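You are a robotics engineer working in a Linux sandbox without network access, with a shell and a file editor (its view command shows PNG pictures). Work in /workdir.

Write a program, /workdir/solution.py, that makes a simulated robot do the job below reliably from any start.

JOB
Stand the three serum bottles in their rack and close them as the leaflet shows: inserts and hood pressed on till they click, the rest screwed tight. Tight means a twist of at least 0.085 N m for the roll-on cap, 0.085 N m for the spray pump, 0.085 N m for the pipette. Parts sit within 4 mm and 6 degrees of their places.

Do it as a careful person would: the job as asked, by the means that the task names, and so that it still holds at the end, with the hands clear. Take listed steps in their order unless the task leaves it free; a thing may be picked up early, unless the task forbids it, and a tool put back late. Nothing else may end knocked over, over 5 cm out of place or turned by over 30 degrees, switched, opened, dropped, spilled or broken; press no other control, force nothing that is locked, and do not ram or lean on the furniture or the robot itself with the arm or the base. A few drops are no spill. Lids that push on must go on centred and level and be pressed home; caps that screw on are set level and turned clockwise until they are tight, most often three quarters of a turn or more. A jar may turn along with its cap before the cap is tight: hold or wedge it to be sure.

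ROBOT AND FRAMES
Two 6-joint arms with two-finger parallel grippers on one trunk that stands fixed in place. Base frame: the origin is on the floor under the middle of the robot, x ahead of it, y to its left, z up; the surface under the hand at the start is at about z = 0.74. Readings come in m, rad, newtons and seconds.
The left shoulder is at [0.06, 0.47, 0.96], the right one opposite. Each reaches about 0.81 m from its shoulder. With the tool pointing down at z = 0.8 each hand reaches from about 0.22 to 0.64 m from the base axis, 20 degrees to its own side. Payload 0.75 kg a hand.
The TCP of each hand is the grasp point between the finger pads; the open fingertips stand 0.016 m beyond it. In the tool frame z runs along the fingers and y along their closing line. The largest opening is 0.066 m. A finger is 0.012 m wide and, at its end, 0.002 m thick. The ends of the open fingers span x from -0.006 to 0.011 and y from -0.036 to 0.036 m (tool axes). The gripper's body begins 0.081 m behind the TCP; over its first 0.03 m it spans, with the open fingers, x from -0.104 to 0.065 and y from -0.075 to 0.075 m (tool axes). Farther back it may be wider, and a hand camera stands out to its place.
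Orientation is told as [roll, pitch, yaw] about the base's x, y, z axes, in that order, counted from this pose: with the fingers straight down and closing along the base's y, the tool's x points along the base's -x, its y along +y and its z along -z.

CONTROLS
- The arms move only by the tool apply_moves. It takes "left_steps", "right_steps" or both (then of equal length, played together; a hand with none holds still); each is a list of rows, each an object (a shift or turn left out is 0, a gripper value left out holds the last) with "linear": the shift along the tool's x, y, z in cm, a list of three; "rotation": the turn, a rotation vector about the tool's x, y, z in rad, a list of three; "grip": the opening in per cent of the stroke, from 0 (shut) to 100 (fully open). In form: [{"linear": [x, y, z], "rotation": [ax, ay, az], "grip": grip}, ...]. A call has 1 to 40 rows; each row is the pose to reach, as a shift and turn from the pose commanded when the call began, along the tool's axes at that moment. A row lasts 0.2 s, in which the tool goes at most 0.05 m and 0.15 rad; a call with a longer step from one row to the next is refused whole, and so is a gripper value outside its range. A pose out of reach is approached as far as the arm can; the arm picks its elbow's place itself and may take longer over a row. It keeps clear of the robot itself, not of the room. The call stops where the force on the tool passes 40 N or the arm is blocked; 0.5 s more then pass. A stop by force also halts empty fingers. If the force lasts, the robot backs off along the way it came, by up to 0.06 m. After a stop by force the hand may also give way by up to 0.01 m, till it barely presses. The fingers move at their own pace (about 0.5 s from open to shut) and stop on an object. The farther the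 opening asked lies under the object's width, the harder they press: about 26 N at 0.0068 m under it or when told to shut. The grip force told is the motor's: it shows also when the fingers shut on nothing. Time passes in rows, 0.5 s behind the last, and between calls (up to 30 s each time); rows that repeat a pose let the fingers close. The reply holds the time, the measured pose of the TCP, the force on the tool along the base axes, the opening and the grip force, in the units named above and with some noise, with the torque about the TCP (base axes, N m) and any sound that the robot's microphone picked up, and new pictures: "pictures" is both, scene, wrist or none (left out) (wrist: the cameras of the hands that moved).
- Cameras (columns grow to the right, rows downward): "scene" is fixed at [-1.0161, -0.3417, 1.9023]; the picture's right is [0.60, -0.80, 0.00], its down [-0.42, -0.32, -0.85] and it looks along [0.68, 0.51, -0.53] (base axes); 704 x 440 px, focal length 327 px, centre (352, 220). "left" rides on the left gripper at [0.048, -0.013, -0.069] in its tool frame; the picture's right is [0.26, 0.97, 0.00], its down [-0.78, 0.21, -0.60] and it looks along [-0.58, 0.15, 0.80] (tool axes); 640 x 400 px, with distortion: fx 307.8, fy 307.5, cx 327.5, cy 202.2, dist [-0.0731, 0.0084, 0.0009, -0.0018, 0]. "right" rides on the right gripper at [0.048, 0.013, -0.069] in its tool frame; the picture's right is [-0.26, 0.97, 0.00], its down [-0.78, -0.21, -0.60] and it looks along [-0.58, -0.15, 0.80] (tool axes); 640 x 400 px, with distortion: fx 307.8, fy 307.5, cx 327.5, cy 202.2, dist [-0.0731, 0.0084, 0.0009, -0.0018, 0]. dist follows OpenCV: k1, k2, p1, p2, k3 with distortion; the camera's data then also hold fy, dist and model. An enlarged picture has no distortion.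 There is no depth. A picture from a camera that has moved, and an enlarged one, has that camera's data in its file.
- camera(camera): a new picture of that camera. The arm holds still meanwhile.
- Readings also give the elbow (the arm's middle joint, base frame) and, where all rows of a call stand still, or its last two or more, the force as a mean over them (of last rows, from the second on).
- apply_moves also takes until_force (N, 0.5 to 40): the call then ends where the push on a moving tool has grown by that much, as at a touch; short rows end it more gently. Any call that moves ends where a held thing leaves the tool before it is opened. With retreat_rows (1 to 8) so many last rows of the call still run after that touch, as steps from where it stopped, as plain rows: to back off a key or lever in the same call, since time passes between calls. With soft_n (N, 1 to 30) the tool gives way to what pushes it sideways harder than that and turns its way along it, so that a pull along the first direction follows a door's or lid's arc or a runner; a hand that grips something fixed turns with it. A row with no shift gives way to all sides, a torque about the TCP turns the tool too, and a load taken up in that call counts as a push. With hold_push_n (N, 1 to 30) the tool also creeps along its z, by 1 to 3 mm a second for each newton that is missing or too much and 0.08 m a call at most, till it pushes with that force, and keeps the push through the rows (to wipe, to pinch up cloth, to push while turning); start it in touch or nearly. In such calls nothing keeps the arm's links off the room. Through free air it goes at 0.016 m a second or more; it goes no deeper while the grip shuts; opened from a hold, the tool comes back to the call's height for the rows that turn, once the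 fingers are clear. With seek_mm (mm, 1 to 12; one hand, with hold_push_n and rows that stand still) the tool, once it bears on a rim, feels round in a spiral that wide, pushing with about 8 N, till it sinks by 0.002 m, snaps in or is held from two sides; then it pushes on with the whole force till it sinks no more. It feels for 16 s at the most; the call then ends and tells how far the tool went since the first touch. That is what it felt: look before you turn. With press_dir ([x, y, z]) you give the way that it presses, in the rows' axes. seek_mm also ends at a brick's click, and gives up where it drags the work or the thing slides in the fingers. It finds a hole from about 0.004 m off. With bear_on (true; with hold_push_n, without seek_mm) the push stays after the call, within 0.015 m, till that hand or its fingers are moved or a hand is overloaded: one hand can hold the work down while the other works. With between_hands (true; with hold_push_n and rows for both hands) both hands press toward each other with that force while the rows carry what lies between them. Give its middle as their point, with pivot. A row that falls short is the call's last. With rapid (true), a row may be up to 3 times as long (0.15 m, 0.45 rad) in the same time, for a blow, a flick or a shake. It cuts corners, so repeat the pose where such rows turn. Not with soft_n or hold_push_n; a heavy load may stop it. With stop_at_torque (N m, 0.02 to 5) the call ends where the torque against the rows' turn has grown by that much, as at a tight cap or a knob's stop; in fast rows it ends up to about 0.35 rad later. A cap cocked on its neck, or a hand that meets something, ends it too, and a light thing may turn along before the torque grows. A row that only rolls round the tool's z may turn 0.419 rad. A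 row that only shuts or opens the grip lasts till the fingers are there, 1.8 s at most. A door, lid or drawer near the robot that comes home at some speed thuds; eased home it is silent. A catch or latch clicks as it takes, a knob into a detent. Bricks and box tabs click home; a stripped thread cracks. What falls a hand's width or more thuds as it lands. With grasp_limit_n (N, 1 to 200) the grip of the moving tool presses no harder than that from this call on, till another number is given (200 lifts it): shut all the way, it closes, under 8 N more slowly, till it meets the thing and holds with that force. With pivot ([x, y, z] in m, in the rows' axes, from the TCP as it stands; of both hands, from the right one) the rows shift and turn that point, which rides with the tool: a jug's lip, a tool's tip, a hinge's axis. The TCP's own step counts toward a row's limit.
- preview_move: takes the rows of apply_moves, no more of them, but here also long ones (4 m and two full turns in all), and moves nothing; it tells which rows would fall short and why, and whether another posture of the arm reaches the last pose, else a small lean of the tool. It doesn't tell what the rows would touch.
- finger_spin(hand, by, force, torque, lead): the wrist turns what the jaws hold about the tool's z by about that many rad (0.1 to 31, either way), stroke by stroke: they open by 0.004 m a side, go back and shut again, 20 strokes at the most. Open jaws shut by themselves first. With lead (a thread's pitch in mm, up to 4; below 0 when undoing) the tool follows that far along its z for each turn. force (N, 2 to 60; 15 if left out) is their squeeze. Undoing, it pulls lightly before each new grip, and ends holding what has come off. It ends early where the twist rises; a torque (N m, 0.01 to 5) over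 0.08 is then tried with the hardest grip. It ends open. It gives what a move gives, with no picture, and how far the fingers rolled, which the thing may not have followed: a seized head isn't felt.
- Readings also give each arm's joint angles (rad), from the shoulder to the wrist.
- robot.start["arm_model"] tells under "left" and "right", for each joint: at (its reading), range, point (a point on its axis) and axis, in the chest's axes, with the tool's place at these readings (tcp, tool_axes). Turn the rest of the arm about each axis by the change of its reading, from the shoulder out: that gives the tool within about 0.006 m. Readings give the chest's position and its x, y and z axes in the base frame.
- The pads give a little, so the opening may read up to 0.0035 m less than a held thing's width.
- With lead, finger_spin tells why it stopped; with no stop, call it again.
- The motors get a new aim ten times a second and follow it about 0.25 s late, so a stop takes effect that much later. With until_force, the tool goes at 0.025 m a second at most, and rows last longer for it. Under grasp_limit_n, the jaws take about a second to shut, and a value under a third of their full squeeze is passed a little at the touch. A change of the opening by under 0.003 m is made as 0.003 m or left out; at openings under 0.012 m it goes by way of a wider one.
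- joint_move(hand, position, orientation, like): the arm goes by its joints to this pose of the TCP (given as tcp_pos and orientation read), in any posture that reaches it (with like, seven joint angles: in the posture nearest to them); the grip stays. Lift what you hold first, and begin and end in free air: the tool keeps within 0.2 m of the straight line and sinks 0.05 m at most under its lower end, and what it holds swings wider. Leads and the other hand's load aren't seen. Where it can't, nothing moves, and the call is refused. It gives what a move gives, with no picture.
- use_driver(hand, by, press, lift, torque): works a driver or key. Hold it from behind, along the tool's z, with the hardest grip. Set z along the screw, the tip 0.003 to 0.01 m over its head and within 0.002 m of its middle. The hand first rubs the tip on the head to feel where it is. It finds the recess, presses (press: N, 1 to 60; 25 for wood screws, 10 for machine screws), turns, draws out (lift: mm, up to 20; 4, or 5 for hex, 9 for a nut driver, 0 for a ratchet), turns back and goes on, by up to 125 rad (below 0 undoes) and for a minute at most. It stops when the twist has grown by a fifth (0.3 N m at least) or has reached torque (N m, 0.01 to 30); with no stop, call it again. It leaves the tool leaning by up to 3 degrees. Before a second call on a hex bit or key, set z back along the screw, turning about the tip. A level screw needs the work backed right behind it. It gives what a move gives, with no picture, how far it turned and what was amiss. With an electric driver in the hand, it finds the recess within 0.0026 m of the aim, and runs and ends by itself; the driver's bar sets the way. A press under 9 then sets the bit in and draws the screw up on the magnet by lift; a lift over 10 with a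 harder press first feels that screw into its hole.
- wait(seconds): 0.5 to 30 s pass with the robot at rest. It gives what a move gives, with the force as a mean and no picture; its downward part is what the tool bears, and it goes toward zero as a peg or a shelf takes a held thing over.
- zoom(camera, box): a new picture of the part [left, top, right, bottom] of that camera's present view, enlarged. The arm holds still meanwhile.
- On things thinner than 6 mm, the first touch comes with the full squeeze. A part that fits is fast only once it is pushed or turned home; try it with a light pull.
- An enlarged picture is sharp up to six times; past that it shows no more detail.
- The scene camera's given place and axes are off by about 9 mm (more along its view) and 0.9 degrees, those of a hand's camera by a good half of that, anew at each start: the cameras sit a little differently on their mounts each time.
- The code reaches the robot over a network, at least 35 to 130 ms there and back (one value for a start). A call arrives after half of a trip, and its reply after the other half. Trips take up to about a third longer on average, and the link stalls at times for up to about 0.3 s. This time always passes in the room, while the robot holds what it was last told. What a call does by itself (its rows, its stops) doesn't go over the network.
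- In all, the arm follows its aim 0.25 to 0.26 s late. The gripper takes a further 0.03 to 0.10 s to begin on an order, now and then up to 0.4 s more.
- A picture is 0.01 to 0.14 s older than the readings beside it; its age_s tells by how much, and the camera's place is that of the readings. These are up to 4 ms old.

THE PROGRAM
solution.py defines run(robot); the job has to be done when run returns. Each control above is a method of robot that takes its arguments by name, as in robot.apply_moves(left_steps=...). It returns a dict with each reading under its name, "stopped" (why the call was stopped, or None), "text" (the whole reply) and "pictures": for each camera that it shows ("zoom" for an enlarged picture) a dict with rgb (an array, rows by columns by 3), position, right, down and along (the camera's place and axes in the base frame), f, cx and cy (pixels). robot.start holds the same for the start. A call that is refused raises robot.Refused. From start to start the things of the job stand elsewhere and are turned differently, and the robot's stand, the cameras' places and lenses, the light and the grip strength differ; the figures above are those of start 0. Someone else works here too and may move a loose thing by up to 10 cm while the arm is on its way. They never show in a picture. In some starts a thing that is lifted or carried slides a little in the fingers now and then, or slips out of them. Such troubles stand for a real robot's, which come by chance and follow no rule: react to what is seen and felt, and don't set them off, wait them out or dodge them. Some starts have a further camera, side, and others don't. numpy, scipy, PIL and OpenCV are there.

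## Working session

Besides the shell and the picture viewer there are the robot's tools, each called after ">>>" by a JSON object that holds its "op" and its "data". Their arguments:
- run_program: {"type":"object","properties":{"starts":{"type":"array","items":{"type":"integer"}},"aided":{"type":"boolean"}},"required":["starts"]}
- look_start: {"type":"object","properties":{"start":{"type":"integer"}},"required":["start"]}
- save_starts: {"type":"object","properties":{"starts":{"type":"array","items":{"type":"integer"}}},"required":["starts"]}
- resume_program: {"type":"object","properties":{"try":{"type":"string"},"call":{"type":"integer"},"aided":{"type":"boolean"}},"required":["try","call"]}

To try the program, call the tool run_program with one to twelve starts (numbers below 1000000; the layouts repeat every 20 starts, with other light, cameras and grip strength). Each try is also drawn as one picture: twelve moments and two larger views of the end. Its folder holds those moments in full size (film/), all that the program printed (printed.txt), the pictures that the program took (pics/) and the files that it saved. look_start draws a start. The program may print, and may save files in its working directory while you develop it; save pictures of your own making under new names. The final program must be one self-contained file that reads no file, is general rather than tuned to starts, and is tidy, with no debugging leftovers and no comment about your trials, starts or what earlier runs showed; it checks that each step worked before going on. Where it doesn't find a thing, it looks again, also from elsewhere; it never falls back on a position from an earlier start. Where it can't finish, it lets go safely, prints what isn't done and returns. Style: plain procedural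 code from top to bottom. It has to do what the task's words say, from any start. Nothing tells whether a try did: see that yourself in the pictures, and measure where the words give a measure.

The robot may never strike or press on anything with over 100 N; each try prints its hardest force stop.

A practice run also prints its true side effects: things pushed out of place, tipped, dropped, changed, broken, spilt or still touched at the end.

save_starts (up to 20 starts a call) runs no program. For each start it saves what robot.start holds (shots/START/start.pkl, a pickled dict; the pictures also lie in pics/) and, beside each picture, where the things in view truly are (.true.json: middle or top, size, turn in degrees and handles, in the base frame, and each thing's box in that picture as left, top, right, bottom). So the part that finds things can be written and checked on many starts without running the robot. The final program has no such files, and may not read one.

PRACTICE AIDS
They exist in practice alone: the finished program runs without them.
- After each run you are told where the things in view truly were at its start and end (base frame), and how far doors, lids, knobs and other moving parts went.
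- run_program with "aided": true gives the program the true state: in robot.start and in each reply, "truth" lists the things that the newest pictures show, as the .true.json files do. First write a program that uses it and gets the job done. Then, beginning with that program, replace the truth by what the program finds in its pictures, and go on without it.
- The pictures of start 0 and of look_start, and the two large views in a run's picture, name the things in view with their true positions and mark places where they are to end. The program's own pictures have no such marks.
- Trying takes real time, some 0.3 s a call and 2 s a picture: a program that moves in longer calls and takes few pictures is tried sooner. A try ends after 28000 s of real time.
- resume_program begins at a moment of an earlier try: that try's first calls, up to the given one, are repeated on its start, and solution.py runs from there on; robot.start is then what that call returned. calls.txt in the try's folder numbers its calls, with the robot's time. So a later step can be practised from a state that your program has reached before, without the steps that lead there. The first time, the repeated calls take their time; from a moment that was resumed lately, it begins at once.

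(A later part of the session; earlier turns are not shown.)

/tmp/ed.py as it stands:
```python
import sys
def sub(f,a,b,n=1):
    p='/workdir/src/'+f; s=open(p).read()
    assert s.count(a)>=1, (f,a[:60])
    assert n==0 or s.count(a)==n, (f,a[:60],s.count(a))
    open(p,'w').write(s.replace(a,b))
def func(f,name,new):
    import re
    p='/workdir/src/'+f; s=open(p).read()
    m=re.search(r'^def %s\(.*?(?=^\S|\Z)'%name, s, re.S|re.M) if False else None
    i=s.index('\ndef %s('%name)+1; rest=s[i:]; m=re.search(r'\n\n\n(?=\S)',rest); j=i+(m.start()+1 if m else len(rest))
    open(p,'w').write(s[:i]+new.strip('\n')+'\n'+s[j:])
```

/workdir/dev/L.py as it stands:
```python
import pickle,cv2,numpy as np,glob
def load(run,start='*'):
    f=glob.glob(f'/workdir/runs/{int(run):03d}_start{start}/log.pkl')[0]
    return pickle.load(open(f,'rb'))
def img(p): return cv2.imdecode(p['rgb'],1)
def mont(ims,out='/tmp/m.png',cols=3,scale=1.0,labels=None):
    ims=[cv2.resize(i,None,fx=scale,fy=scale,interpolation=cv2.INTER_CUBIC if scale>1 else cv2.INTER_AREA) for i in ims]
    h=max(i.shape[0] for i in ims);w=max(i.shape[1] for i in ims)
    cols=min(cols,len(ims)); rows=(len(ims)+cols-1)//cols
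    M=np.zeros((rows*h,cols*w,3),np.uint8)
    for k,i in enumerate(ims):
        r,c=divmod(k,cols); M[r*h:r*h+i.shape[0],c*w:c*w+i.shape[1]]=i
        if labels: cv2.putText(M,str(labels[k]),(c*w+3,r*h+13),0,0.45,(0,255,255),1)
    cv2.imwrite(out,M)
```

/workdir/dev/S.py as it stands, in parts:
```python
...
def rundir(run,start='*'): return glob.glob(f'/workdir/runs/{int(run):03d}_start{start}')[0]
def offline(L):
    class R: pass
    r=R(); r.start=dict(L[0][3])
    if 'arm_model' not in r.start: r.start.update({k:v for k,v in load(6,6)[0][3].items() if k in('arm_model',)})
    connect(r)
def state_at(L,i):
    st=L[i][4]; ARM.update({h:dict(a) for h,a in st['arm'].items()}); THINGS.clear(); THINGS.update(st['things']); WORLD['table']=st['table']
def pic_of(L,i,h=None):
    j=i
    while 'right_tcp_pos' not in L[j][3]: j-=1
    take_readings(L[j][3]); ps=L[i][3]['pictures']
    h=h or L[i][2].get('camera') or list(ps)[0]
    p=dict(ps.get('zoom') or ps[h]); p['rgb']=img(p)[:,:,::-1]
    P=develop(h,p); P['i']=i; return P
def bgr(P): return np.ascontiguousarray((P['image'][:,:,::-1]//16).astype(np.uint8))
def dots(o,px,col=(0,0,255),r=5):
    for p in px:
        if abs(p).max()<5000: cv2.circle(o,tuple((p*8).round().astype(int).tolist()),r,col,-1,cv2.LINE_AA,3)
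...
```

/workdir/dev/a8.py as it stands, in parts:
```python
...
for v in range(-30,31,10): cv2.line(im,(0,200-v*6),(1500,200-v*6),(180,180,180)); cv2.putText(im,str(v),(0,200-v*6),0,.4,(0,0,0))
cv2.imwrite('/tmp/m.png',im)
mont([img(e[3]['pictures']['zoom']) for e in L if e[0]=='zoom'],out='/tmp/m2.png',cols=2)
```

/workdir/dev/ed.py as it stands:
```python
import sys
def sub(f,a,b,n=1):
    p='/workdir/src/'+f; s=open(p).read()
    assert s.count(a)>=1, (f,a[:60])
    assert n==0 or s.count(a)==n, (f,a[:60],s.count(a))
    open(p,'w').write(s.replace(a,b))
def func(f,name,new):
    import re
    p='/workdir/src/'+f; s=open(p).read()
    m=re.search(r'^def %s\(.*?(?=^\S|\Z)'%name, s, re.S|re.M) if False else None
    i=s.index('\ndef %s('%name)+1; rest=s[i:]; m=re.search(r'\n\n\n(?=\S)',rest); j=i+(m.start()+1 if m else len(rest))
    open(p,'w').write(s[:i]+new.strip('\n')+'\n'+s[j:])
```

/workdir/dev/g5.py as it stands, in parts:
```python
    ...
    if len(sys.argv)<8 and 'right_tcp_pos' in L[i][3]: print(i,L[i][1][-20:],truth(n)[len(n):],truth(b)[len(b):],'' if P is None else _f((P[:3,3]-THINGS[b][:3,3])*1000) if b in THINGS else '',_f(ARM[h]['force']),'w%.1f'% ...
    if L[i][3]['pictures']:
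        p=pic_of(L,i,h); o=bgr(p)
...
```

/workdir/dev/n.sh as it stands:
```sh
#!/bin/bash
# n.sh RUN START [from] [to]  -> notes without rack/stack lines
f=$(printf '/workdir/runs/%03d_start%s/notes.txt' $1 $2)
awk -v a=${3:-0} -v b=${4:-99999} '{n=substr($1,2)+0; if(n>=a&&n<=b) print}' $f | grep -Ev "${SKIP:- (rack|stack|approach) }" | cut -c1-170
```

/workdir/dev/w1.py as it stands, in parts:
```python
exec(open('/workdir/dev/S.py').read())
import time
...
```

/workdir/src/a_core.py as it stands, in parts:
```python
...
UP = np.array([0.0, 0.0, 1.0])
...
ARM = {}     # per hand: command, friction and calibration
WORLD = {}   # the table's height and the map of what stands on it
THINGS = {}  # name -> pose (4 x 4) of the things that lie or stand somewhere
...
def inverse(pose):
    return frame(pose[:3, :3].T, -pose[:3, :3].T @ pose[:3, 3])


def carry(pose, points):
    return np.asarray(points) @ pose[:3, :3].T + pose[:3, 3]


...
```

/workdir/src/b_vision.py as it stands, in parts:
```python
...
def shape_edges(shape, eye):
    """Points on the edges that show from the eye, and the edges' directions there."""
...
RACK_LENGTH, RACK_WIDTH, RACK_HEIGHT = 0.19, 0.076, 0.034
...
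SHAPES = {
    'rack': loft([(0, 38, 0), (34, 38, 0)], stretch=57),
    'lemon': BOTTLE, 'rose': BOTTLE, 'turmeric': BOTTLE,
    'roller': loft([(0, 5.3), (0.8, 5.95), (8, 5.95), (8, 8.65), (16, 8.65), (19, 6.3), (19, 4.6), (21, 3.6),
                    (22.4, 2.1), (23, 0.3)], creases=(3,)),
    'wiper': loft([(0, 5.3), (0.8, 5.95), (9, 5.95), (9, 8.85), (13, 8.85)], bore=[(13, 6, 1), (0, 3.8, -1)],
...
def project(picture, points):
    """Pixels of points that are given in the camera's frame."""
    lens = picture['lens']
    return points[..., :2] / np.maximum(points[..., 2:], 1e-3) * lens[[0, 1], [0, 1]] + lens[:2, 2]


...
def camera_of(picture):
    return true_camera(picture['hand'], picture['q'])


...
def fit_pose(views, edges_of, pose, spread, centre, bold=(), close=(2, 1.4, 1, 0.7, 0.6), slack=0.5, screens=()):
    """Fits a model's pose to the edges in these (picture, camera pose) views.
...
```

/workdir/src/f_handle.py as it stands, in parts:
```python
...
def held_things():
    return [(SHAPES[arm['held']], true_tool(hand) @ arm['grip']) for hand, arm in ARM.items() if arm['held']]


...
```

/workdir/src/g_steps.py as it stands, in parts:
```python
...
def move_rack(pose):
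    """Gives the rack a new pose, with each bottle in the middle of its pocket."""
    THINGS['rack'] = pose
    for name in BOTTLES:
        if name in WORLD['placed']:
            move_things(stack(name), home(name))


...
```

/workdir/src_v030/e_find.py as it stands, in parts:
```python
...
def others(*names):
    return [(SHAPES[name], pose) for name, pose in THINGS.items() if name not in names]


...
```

```bash
cd /workdir/dev; cat g5.py; python3 - <<'EOF'
exec(open('/workdir/dev/S.py').read())
L=load(32,53); offline(L)
ims=[]
for i in range(255,312):
    if L[i][3]['pictures']:
        state_at(L,i+1); P=pic_of(L,i); o=bgr(P)
        cv2.putText(o,'%d %s'%(i,L[i][1][-40:]),(5,20),0,0.6,(0,0,255),2); ims.append(cv2.resize(o,(480,300)))
print(len(ims))
ims=ims[-16:]
cv2.imwrite('/tmp/m.png',np.vstack([np.hstack(ims[k:k+4]) for k in range(0,16,4)]))
EOF
cd ..;  SKIP=' (approach|stack) ' dev/n.sh 32 53 241 312
```

```text
from S import *
from S import _f
import sys
run,st,n,b=int(sys.argv[1]),int(sys.argv[2]),sys.argv[3],sys.argv[4]; a,z=int(sys.argv[5]),int(sys.argv[6])
h="right"; L=load(run,st); offline(L); ims=[]; labs=[]; z=min(z,len(L)-1)
for i in range(a,z+1):
    state_at(L,i+1 if i+1<len(L) else i)
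    if 'right_tcp_pos' in L[i][3]:
        take_readings(L[i][3]); h=[h for h in HANDS if h+'_steps' in L[i][2] or L[i][2].get('hand')==h]; h=h[0] if h else 'right'
    P=true_tool(h)@ARM[h]['grip'] if ARM[h]['held'] else None
    if len(sys.argv)<8 and 'right_tcp_pos' in L[i][3]: print(i,L[i][1][-20:],truth(n)[len(n):],truth(b)[len(b):],'' if P is None else _f((P[:3,3]-THINGS[b][:3,3])*1000) if b in THINGS else '',_f(ARM[h]['force']),'w%.1f'%(ARM[h]['width']*1000),extra(L[i][3])[:80])
    if L[i][3]['pictures']:
        p=pic_of(L,i,h); o=bgr(p)
        for name,pose in [(n,P if P is not None else THINGS.get(n)),(b,THINGS.get(b))]:
            if pose is not None and name!='rack':
                C=inverse(camera_of(p))@pose; dots(o,project(p,carry(C,shape_edges(SHAPES[name],inverse(C)[:3,3])[0])),r=6)
        ims.append(o); labs.append(i)
if ims: mont(ims[-9:],cols=2 if len(ims)<5 else 3,scale=0.8 if len(ims)<5 else 0.66,labels=labs[-9:])
16
#241 inspect lemon 0.91 0.98 [378.9,-422.8,756.8]
#241 direct lemon 2.88 right -55.0
#241 relay lemon 2.77 right [351.0,-499.6,757.2]
#252 held lemon 31.3 0.96 [-0.4,-0.4,0.1,15.5]
#256 held lemon 31.3 0.82 [-0.1,0.1,0.2,36.4]
#256 rack 0.00 [0.0,0.0,0.0,0.0]
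#256 rack 0.00 [0.0,0.0,0.0,0.0]
#261 rack 0.44 [-0.0,-0.1,-0.1,3.0]
#261 rack 0.44 [-0.0,-0.1,-0.1,2.9]
#261 rack 0.60 [-0.0,0.0,-0.0,0.8]
#265 held lemon 31.3 0.84 [0.9,0.2,-0.7,21.7]
#265 rack 0.00 [0.0,0.0,0.0,0.0]
#265 rack 0.00 [0.0,0.0,0.0,0.0]
#268 held lemon 31.3 0.80 [-0.4,-0.0,0.3,-6.8]
#268 rack 0.00 [0.0,0.0,0.0,0.0]
#268 rack 0.00 [0.0,0.0,0.0,0.0]
#277 left lemon 19.0 [-0.3,0.0] 18.8 lem@[471,-111,807] y-90 t4 lem@[471,-111,807] y-90 t4
#280 held lemon 31.3 0.68 [1.1,-0.1,-1.1,17.5]
#280 rack 0.00 [0.0,0.0,0.0,0.0]
#280 rack 0.00 [0.0,0.0,0.0,0.0]
#285 left lemon 19.0 [-0.2,-0.3] 20.7 lem@[470,-106,809] y-89 t5 lem@[470,-106,809] y-89 t5
#288 held lemon 31.3 0.73 [5.6,-0.2,-0.4,251.5]
#288 rack 0.00 [0.0,0.0,0.0,0.0]
#288 rack 0.00 [0.0,0.0,0.0,0.0]
#295 left lemon 19.0 [-1.1,0.0] 14.1 lem@[470,-103,809] y-90 t19 lem@[470,-103,809] y-90 t19
#298 held lemon 31.3 0.77 [0.1,-0.2,1.2,-57.5]
#298 rack 0.00 [0.0,0.0,0.0,0.0]
#298 rack 0.00 [0.0,0.0,0.0,0.0]
#305 left lemon 19.0 [-0.6,-1.0] 13.5 lem@[470,-105,808] y-90 t16 lem@[470,-105,808] y-90 t16
#309 rack 0.00 [0.0,0.0,0.0,0.0]
#309 rack 0.00 [0.0,0.0,0.0,0.0]
#310 seat lemon 0.88 [-0.5,-0.0,1.7] 1.22 lem@[471,-124,793] y-90 t48
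#310 STEP turmeric
```

View /tmp/m.png

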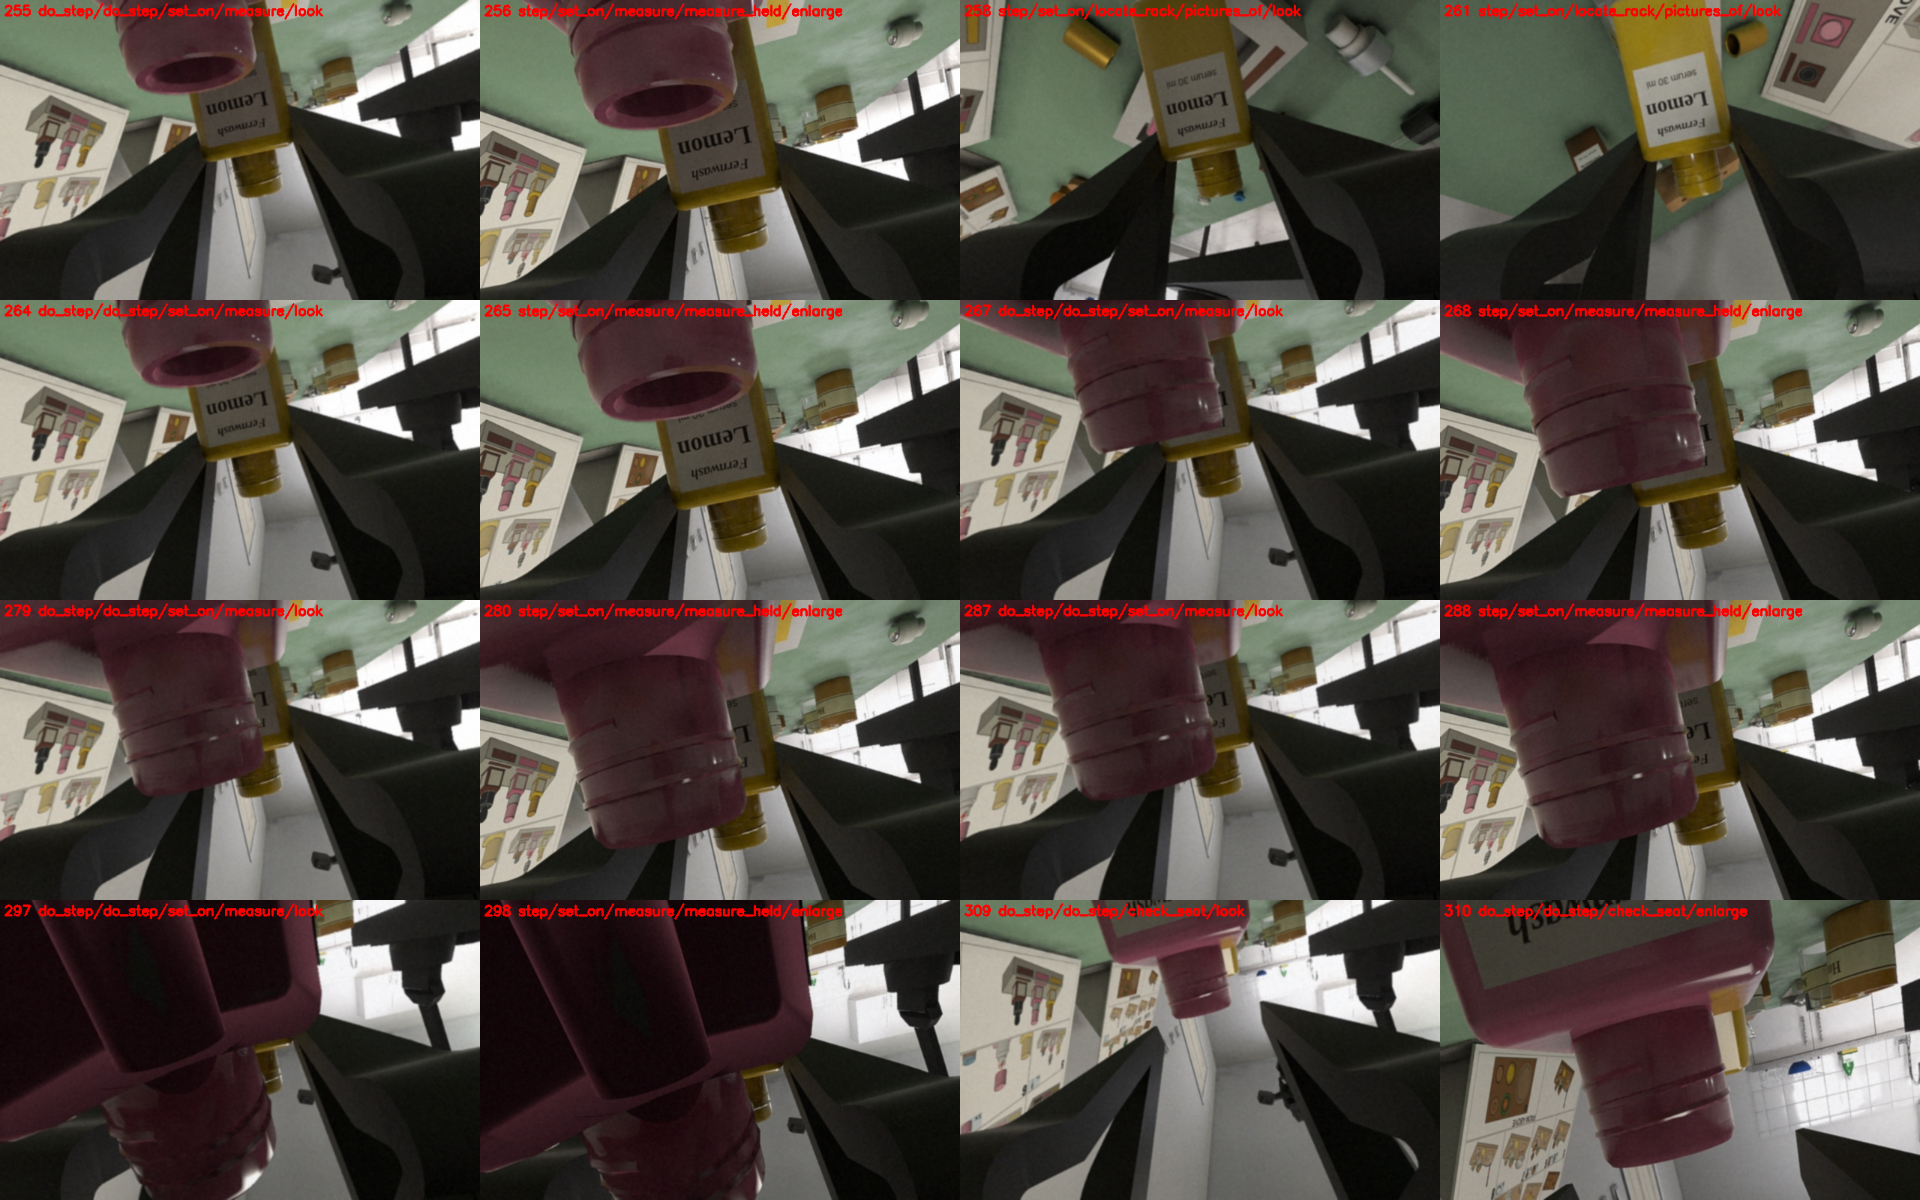

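```bash
cd /workdir/dev; python3 - <<'EOF'
exec(open('/workdir/dev/S.py').read())
L=load(32,54); offline(L)
ims=[]
for i in range(152,220):
    if L[i][3]['pictures'] and L[i][0]=='zoom':
        state_at(L,i+1); P=pic_of(L,i); o=bgr(P); h=P['hand']
        if ARM[h]['held']:
            C=inverse(ARM[h]['mount'])@ARM[h]['grip']; dots(o,project(P,carry(C,shape_edges(SHAPES['rose'],inverse(C)[:3,3])[0])),r=7)
        cv2.putText(o,'%d %s'%(i,L[i][1][-40:]),(5,20),0,0.6,(0,0,255),2); ims.append(o)
print(len(ims))
ims=(ims+[ims[-1]*0]*6)[:6]
cv2.imwrite('/tmp/m.png',np.vstack([np.hstack(ims[k:k+3]) for k in range(0,6,3)]))
EOF
cd ..;  SKIP=' (stack|rack) ' dev/n.sh 32 54 151 166
```

```text
6
#151 inspect rose 0.87 1.00 [467.5,85.3,740.9]
#151 direct rose 1.54 right -31.0
#151 relay rose 1.83 left [426.0,81.0,740.3]
#155 approach rose 0.75 [468.1,85.7,741.4]
#157 approach rose 0.80 [468.4,86.2,740.9]
#165 held rose 31.1 0.66 [0.1,-0.2,6.0,16.1]
```

View /tmp/m.png

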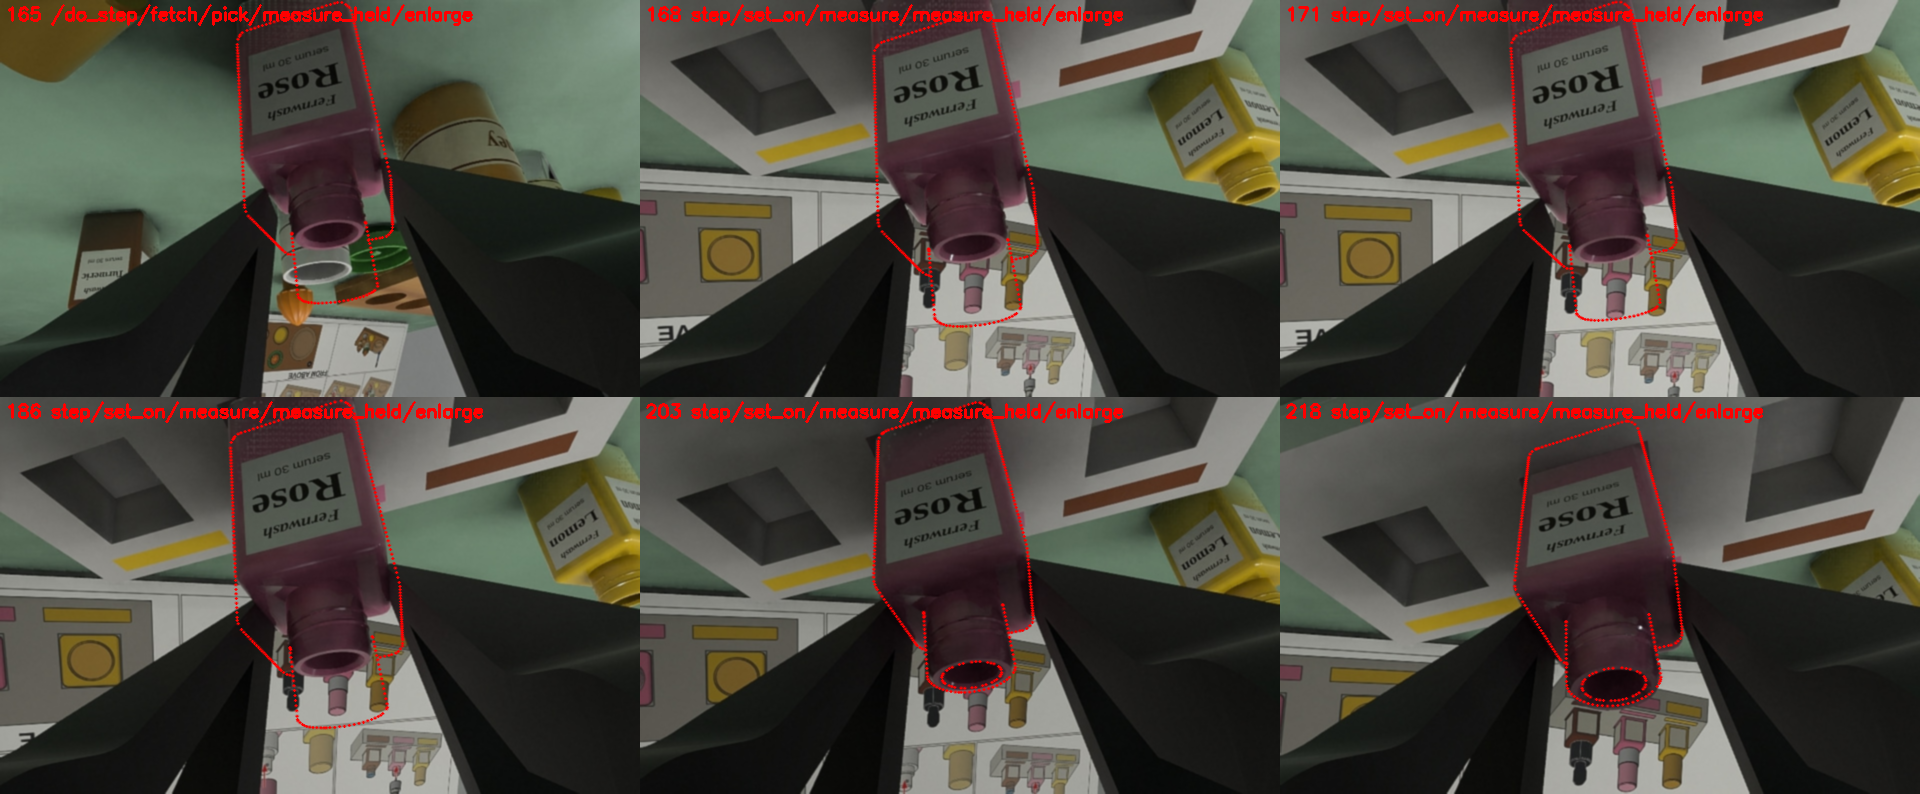

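```bash
cd /workdir; dev/n.sh 32 51 330 620 | cut -c1-130 | grep -v stroke | head -50; echo; dev/n.sh 32 52 600 860 | cut -c1-130 | grep -v stroke | head -30; for s in 44 48 49 50 51 52 55 56; do echo -n "$s: "; grep -h " direct " runs/032_start$s/notes.txt | awk '{printf "%s:%s%s ", substr($3,1,3), substr($5,1,1), $6}'; echo; done;  for s in 40 41 42 45 46 47; do echo -n "$s: "; grep -h " direct " runs/031_start$s/notes.txt | awk '{printf "%s:%s%s ", substr($3,1,3), substr($5,1,1), $6}'; echo; done
```

```text
#336 inspect roller 0.89 0.95 [482.0,4.9,751.3]
#336 direct roller 2.22 right 65.0
#347 held roller 15.8 1.00 [-0.1,-0.0,0.1,-157.6]
#347 TROUBLE the roller cannot be put in its place as it is held
#352 held roller 15.8 1.00 [-0.4,-0.3,0.7,52.6]
#360 STEP roller
#370 inspect roller 0.93 0.95 [480.0,-31.8,750.8]
#370 direct roller 2.18 right 65.0
#382 held roller 15.8 1.00 [0.1,-0.0,0.3,-148.9]
#382 TROUBLE the roller cannot be put in its place as it is held
#387 held roller 15.8 0.98 [-0.0,-0.1,0.1,18.7]
#395 STEP roller
#404 inspect roller 0.94 1.00 [682.7,-552.7,750.2]
#404 direct roller 2.22 right 65.0
#416 held roller 15.8 0.86 [-0.1,0.0,0.2,-85.4]
#416 TROUBLE the roller cannot be put in its place as it is held
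#421 held roller 15.8 0.98 [-0.1,-0.0,0.1,-14.1]
#429 STEP roller
#438 inspect roller 0.97 1.00 [316.2,-206.6,750.4]
#438 direct roller 2.11 right -45.0
#449 held roller 15.8 0.89 [-0.1,-0.1,-0.2,-11.5]
#453 held roller 15.8 0.91 [0.1,0.1,-0.4,-2.4]
#457 held roller 15.8 0.85 [0.1,0.0,-0.2,-2.0]
#465 left roller 8.0 [-0.3,0.0] 3.1 rol@[487,-163,830] y156 t1 lem@[487,-163,788] y-90 t0
#470 seat roller 1.00 [0.5,0.1,1.6] 0.69 rol@[488,-162,829] y156 t0
#488 pressed roller right 0.00 23 snap rol@[487,-163,828] y156 t0
#490 STEP wiper
#499 inspect wiper 1.00 1.00 [368.2,-246.5,741.8]
#499 direct wiper 0.07 right -0.00
#510 held wiper 16.6 1.00 [-0.3,-0.0,-0.3,-7.2]
#513 held wiper 16.6 1.00 [0.0,0.0,-0.0,5.6]
#517 held wiper 16.6 1.00 [0.0,0.0,-0.0,-0.5]
#527 left wiper 9.0 [-0.3,0.0] 2.65 wip@[488,-282,823] y-146 t0 tur@[488,-282,788] y-180 t1
#532 seat wiper 0.98 [-0.2,0.4,1.8] 0.49 wip@[487,-282,823] y-146 t0
#548 pressed wiper right 0.00 23 snap wip@[488,-282,822] y-145 t0
#550 STEP cap
#560 inspect cap 1.00 1.00 [561.3,-373.7,754.6]
#560 direct cap 2.47 right -65.0
#573 held cap 23.8 0.99 [0.3,-0.1,-0.6,-3.5]
#576 held cap 23.8 0.99 [-0.0,-0.0,0.0,-2.8]
#580 held cap 23.8 0.99 [-0.0,-0.0,0.0,-0.4]
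#584 left cap 29.0 [-0.3,0.0] 27.0 cap@[488,-162,854] y135 t0 lem@[487,-163,788] y-90 t0
#587 held cap 23.8 0.97 [-0.0,-0.0,-0.0,-4.3]
#598 left cap 22.0 [-0.3,0.0] 6.0 cap@[488,-163,833] y136 t1 lem@[488,-163,788] y-90 t0
#603 seat cap 0.96 [1.9,-1.2,6.0] 1.18 cap@[487,-163,833] y136 t0

#608 inspect pump 0.89 0.77 [372.4,-149.0,752.9]
#608 direct pump 3.4 right 65.0
#608 relay pump 2.61 right [411.2,-518.8,753.2]
#619 held pump 24.0 0.83 [0.2,-0.0,-0.2,7.3]
#622 held pump 24.0 0.90 [-1.2,-0.2,1.5,-21.7]
#639 inspect pump 0.87 0.92 [410.8,-518.6,752.8]
#639 direct pump 2.18 right -45.0
#650 held pump 24.0 0.91 [-0.2,-0.0,-0.4,-4.5]
#653 held pump 24.0 0.88 [-0.4,-0.3,1.4,11.7]
#663 held pump 24.0 0.91 [0.0,0.0,0.0,0.2]
#667 held pump 24.0 0.95 [-0.0,0.1,-0.0,-0.7]
#680 left pump 60.0 [-0.3,0.0] 17.2 pum@[565,-173,824] y149 t1 ros@[566,-172,788] y-8 t0
#683 held pump 24.0 0.63 [0.2,-0.1,-0.1,27.0]
#684 TROUBLE the right arm cannot reach there in a straight line
#689 held pump 24.0 0.95 [0.2,0.2,-1.3,-39.6]
#696 STEP pump
#705 inspect pump 0.00 0.95 [306.6,-271.4,753.2]
#804 TROUBLE the pump was not found
#807 STEP pump
44: ros:r-9.0 lem:r38.0 lem:r-0.00 tur:r-0.00 rol:r65.0 rol:r65.0 wip:r-0.00 cap:r65.0 cap:r-45.0 pum:r65.0 pum:r-60.0 
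48: ros:r38.0 ros:r-0.00 lem:r-0.00 tur:r-24.0 rol:NFalse rol:r-65.0 rol:r-45.0 wip:r-0.00 cap:NFalse cap:r65.0 
49: ros:r-17.0 lem:r-0.00 tur:r-9.0 rol:NFalse rol:r-45.0 wip:r-9.0 cap:NFalse cap:r60.0 
50: ros:r-9.0 ros:r-9.0 lem:r-0.00 tur:r-17.0 rol:r55.0 wip:r-0.00 cap:NFalse cap:r-45.0 pum:r-65.0 
51: ros:r-9.0 lem:r-0.00 tur:r-0.00 rol:r65.0 rol:r65.0 rol:r65.0 rol:r65.0 rol:r-45.0 wip:r-0.00 cap:r-65.0 
52: ros:r-9.0 lem:r-31.0 lem:r-0.00 tur:r-17.0 rol:r-50.0 wip:r17.0 cap:r60.0 pum:r65.0 pum:r-45.0 
55: ros:r-0.00 lem:r-9.0 tur:r-31.0 tur:r-0.00 rol:l65.0 rol:r-45.0 wip:r-0.00 cap:NFalse cap:r-45.0 
56: ros:r24.0 ros:NFalse ros:r60.0 lem:r-0.00 tur:r-31.0 rol:r65.0 wip:r-0.00 cap:NFalse cap:r-50.0 pum:r65.0 pum:r-45.0 
40: ros:r-9.0 lem:NFalse lem:r-24.0 tur:r-31.0 rol:r-45.0 wip:r-9.0 cap:r-55.0 pum:r65.0 hoo:r-9.0 pip:NFalse 
41: ros:r-24.0 ros:l65.0 lem:r-17.0 tur:NFalse tur:l-24.0 rol:r-45.0 wip:l-31.0 cap:r65.0 pum:r-60.0 hoo:l-24.0 hoo:r-24.0 pip:NFalse 
42: ros:r-24.0 lem:r-17.0 tur:r-0.00 rol:r60.0 wip:r-0.00 cap:NFalse cap:r55.0 pum:r-65.0 pum:r-45.0 hoo:r-0.00 pip:r55.0 
45: ros:r-45.0 lem:r17.0 tur:r-0.00 rol:r65.0 rol:r-45.0 wip:r-0.00 cap:r-45.0 pum:r45.0 pum:r-50.0 hoo:r-9.0 pip:NFalse pip:r-60.0 
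46: ros:r-0.00 lem:r-38.0 lem:r-0.00 tur:l-17.0 rol:r65.0 rol:r-50.0 wip:r-9.0 cap:r-65.0 cap:NFalse cap:r-50.0 pum:r-45.0 hoo:r-0.00 pip:r65.0 
47: ros:r-45.0 ros:r-0.00 lem:r-9.0 tur:r38.0 rol:NFalse rol:r-45.0 wip:r-0.00 cap:r-45.0 cap:r-45.0 pum:r65.0 pum:r-0.00 
```

```bash
cd /workdir; dev/n.sh 32 56 130 330 | cut -c1-110 | head -36; echo; dev/n.sh 32 50 130 260 | cut -c1-110 | head -14; for f in runs/03[12]_start*/notes.txt; do grep -h " held " $f | awk -v f=$f '{s=$6; gsub(/[\[\]]/,"",s); split(s,a,","); d=sqrt(a[1]^2+a[3]^2); if (d>3 || a[4]>120 || a[4]<-120) print substr(f,6,11), $0}'; done
```

```text
#137 STEP rose
#146 inspect rose 0.85 1.00 [453.5,50.4,740.5]
#146 direct rose 1.60 right 24.0
#146 relay rose 0.75 left [312.0,45.0,741.5]
#157 held rose 31.2 0.90 [0.3,-0.2,-1.1,-19.1]
#158 TROUBLE the rose has slipped out of the fingers
#161 STEP rose
#192 inspect rose 0.85 1.00 [389.9,27.5,757.4]
#192 direct rose inf None False
#192 relay rose 3.4 left [477.5,79.9,757.5]
#210 held rose 31.1 0.89 [0.4,0.2,-1.4,27.4]
#213 held rose 31.1 0.88 [-0.1,-0.0,-0.1,-10.9]
#229 inspect rose 0.83 1.00 [480.6,78.4,756.5]
#229 direct rose 2.32 right 60.0
#241 held rose 31.1 0.88 [-0.7,-0.2,0.1,3.4]
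#245 held rose 31.1 0.82 [0.9,0.3,-1.0,3.0]
#248 held rose 31.1 0.83 [-0.0,-0.0,0.2,-1.3]
#251 left rose 19.0 [-0.3,0.0] 21.7 ros@[472,-192,810] y88 t2 ros@[472,-192,810] y88 t2
#254 held rose 31.1 0.81 [-0.2,-0.1,-0.2,4.0]
#263 left rose 19.0 [-0.2,-0.3] 0.39 ros@[472,-193,789] y88 t1 ros@[472,-193,789] y88 t1
#268 seat rose 0.90 [0.3,-0.1,0.1] 2.19 ros@[471,-193,788] y88 t0
#268 STEP lemon
#278 inspect lemon 0.85 0.99 [317.0,-37.1,740.0]
#278 direct lemon 0.24 right -0.00
#294 held lemon 31.1 0.91 [0.3,-0.0,-0.7,-11.4]
#297 held lemon 31.1 0.92 [-0.0,0.0,0.0,1.1]
#300 held lemon 31.1 0.92 [0.1,0.0,-0.2,-1.4]
#313 left lemon 19.0 [-0.3,0.0] 0.86 lem@[473,-133,788] y-92 t0 lem@[473,-133,788] y-92 t0
#318 seat lemon 0.97 [-1.4,-1.3,1.7] 0.68 lem@[472,-134,788] y-92 t0
#318 STEP turmeric
#327 inspect turmeric 0.79 0.94 [559.8,-31.2,740.8]
#327 direct turmeric 2.04 right -31.0
#327 relay turmeric 1.90 right [375.0,-516.0,741.5]

#139 STEP rose
#149 inspect rose 0.85 1.00 [444.8,-15.3,742.5]
#149 direct rose 0.81 right -9.0
#161 held rose 31.2 0.85 [0.2,-0.2,-0.5,-10.1]
#162 TROUBLE the rose has slipped out of the fingers
#165 STEP rose
#184 inspect rose 0.88 1.00 [435.2,-6.3,742.1]
#184 direct rose 0.71 right -9.0
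#196 held rose 31.2 0.89 [0.1,0.1,-1.0,-18.3]
#199 held rose 31.2 0.87 [-0.3,0.0,0.3,4.7]
#202 held rose 31.2 0.86 [0.3,0.1,-0.3,-3.1]
#213 left rose 19.0 [-0.3,0.0] 0.97 ros@[460,-244,788] y164 t1 ros@[460,-244,788] y164 t1
#218 seat rose 0.96 [-0.8,-1.0,0.7] 0.60 ros@[459,-245,788] y164 t0
#218 STEP lemon
031_start40 #441 held wiper 16.4 0.97 [-0.7,-0.1,2.0,238.1]
031_start40 #960 held pipette 23.9 1.00 [1.3,0.9,-3.8,70.9]
031_start41 #234 held rose 31.3 0.86 [-4.8,-0.3,2.4,44.5]
031_start41 #809 held pump 24.1 0.97 [0.2,-0.0,-0.2,-135.4]
031_start41 #1208 held pipette 23.5 0.99 [1.1,0.4,-3.7,84.5]
031_start42 #271 held turmeric 31.1 0.87 [-2.0,-0.4,6.5,25.7]
031_start42 #282 held turmeric 31.1 0.95 [2.2,0.6,-2.1,-39.0]
031_start45 #361 held roller 15.9 0.96 [-0.5,0.1,-0.9,-198.4]
031_start45 #955 held pipette 23.7 0.97 [1.3,0.6,-4.5,97.8]
031_start46 #489 held wiper 16.3 0.94 [-0.9,0.1,2.2,222.3]
031_start46 #493 held wiper 16.3 0.90 [-1.4,-0.4,3.1,13.6]
031_start47 #1151 held pump 23.8 0.55 [-1.5,-0.1,-0.4,222.3]
032_start49 #596 stopped stopped in row 6 (right hand): the held thing left the tool; the commanded pose is now the measured one
032_start49 #618 stopped stopped in row 5 (right hand): the held thing left the tool; the commanded pose is now the measured one
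032_start51 #314 held roller 15.8 0.98 [-0.3,-0.1,0.5,-130.4]
032_start51 #347 held roller 15.8 1.00 [-0.1,-0.0,0.1,-157.6]
032_start51 #382 held roller 15.8 1.00 [0.1,-0.0,0.3,-148.9]
032_start51 #673 stopped stopped in row 6 (right hand): the held thing left the tool; the commanded pose is now the measured one
032_start53 #288 held lemon 31.3 0.73 [5.6,-0.2,-0.4,251.5]
032_start54 #165 held rose 31.1 0.66 [0.1,-0.2,6.0,16.1]
032_start54 #186 held rose 31.1 0.68 [1.4,0.7,-3.7,-54.3]
032_start54 #203 held rose 31.1 0.90 [3.8,-0.2,3.8,-110.7]
```

```bash
cd /workdir; cat runs/032_start{44,48,49,50,51,52,55,56}/notes.txt | awk '$2=="rack" && substr($1,2)+0<480 {b=int($3*10); h[b]++} END{for(i=0;i<=10;i++) printf "%.1f:%d ", i/10, h[i]; print ""}'; for s in 44 48 49 50 51 52 55 56; do awk -v s=$s '$2=="rack" && substr($1,2)+0<520 && $3<0.7 {printf "%s %s; ", $1, $3} END{print " <-" s}' runs/032_start$s/notes.txt; done; cat runs/032_start{44,48,49,50,51,52,55,56}/notes.txt | awk '$2=="stack" && substr($1,2)+0<520 {b=int($3*10); h[b]++} END{for(i=0;i<=10;i++) printf "%.1f:%d ", i/10, h[i]; print ""}';  cat runs/03[12]_start*/notes.txt | awk '$2=="held" {b=int($5*10); h[b]++} END{for(i=0;i<=10;i++) printf "%.1f:%d ", i/10, h[i]; print ""}'; grep -h " left " runs/032_start*/notes.txt | grep -v "^#[0-9]* \(direct\|relay\|pressed\|strokes\)" | awk '{k=$3" "$4; n[k]++} END{for(k in n) printf "%s:%d ", k, n[k]; print ""}'
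```

```text
0.0:0 0.1:4 0.2:1 0.3:4 0.4:6 0.5:11 0.6:24 0.7:65 0.8:41 0.9:13 1.0:1 
#506 0.63; #510 0.61; #516 0.63;  <-44
#391 0.33; #391 0.33; #395 0.40; #395 0.37; #408 0.60; #476 0.62;  <-48
#273 0.64; #329 0.17; #329 0.17; #333 0.17; #333 0.17; #346 0.27; #346 0.33; #415 0.69;  <-49
#255 0.67; #262 0.67; #309 0.69; #312 0.67; #352 0.65; #356 0.63; #412 0.49; #412 0.49; #416 0.49; #416 0.48; #426 0.54; #426 0.54; #430 0.58; #433 0.46; #433 0.56; #499 0.00; #499 0.00; #503 0.00; #503 0.00; #509 0.00; #509 0.00;  <-50
#227 0.68; #453 0.60; #457 0.58; #469 0.69; #513 0.53; #517 0.54; #517 0.69;  <-51
#363 0.65; #367 0.66; #379 0.59; #423 0.67; #427 0.64; #443 0.60; #493 0.69; #499 0.64;  <-52
#469 0.50; #469 0.50; #473 0.63; #483 0.67;  <-55
#248 0.69; #297 0.69; #341 0.59; #344 0.65; #444 0.58; #448 0.62; #464 0.60; #467 0.57;  <-56
0.0:1 0.1:0 0.2:1 0.3:0 0.4:2 0.5:0 0.6:0 0.7:2 0.8:5 0.9:50 1.0:10 
0.0:0 0.1:0 0.2:0 0.3:0 0.4:0 0.5:2 0.6:17 0.7:8 0.8:105 0.9:351 1.0:68 
wiper 9.0:8 turmeric 19.0:24 lemon 19.0:16 roller 8.0:9 pump 14.5:4 rose 19.0:32 stopped in:3 cap 29.0:7 pump 60.0:4 cap 22.0:7 
```

```bash
cd /workdir/dev; cat > e33.py <<'EOF'
from ed import *
func('g_steps.py','move_things','''
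def move_things(names, pose):
    """Gives the first of these things a new pose, and lets the others go along."""
    change = pose @ np.linalg.inv(THINGS[names[0]])
    for name in names:
        THINGS[name] = change @ THINGS[name]
''')
EOF
PYTHONPATH=. python3 e33.py
cat > h8.py <<'EOF'
exec(open('/workdir/dev/S.py').read())
import re,time
for st in map(int,sys.argv[1:]) if (sys:=__import__('sys')) else []:
    L=load(32,st); offline(L); idx=sorted({int(l.split()[0][1:]) for l in open(rundir(32,st)+'/notes.txt') if l.split()[1]=='rack'})
    out=[]
    for i in idx:
        if i>520: break
        j=i
        while not (L[j][0]=='apply_moves' and L[j][3]['pictures']): j-=1
        state_at(L,j); WORLD.update(L[j][4]['small']); P=pic_of(L,j); move_rack(WORLD['rack'])
        f=lambda s,b: fit_pose([(P,camera_of(P))],rack_edges,WORLD['rack'],[s,s,0.0008,0,0,5*s],UP*RACK_HEIGHT,bold=b,screens=others('rack')+held_things())
        p,a=f(0.0015,()); q,b=f(0.01,(14,7,3)); d=np.linalg.norm(q[:3,3]-WORLD['rack'][:3,3])*1000
        if d>2 or abs(a-b)>0.08: out.append('#%d %.2f>%.2f d%.1f'%(i,a,b,d))
    print(st,len(idx),'; '.join(out))
EOF
python3 h8.py 44 48 49 50 51 52 55 56 54 53
```

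```text
44 33 #506 0.63>0.75 d2.5
48 34 #298 0.76>0.85 d0.9
49 34 #252 0.78>0.75 d5.0; #333 0.17>0.00 d15.6; #346 0.27>0.27 d4.5
50 38 #255 0.67>0.49 d14.6; #323 0.78>0.81 d4.3; #352 0.73>0.65 d0.7; #426 0.54>0.50 d3.0; #433 0.39>0.56 d1.2
51 46 #251 0.69>0.68 d2.0; #261 0.81>0.63 d15.4; #289 0.89>0.88 d3.9; #453 0.60>0.69 d2.7; #513 0.53>0.70 d1.7; #517 0.54>0.68 d1.7
52 34 #427 0.64>0.44 d2.4
55 33 #410 0.82>0.70 d2.9; #469 0.47>0.50 d2.4; #473 0.63>0.63 d2.4; #490 0.84>0.96 d2.6
56 37 #248 0.69>0.67 d7.4; #297 0.69>0.78 d1.6; #341 0.60>0.67 d2.8; #355 0.80>0.80 d2.2; #402 0.92>0.92 d2.2; #444 0.58>0.72 d1.4; #448 0.61>0.72 d1.4; #464 0.60>0.69 d1.4; #467 0.58>0.71 d1.6
54 35 #241 0.54>0.80 d6.2; #244 0.49>0.89 d6.2; #247 0.39>0.84 d6.4; #251 0.32>0.81 d6.4; #281 0.54>0.81 d6.3; #285 0.30>0.75 d5.8; #288 0.54>0.86 d6.5; #291 0.54>0.83 d6.4; #306 0.57>1.00 d6.4; #321 0.58>0.89 d6.2; #336 0.57>0.90 d6.2; #348 0.56>0.95 d6.3; #355 0.54>0.86 d6.1; #370 0.56>0.93 d6.2; #385 0.57>0.98 d6.4; #400 0.57>0.93 d6.3; #409 0.55>0.94 d6.3; #424 0.59>0.96 d6.2; #432 0.59>0.99 d6.2; #447 0.57>0.84 d6.3; #462 0.55>0.90 d6.3; #477 0.57>0.98 d6.3; #492 0.55>0.85 d6.4
53 24 #460 0.20>0.44 d6.5; #463 0.14>0.58 d20.0; #466 0.21>0.61 d19.8; #470 0.16>0.45 d8.4
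```

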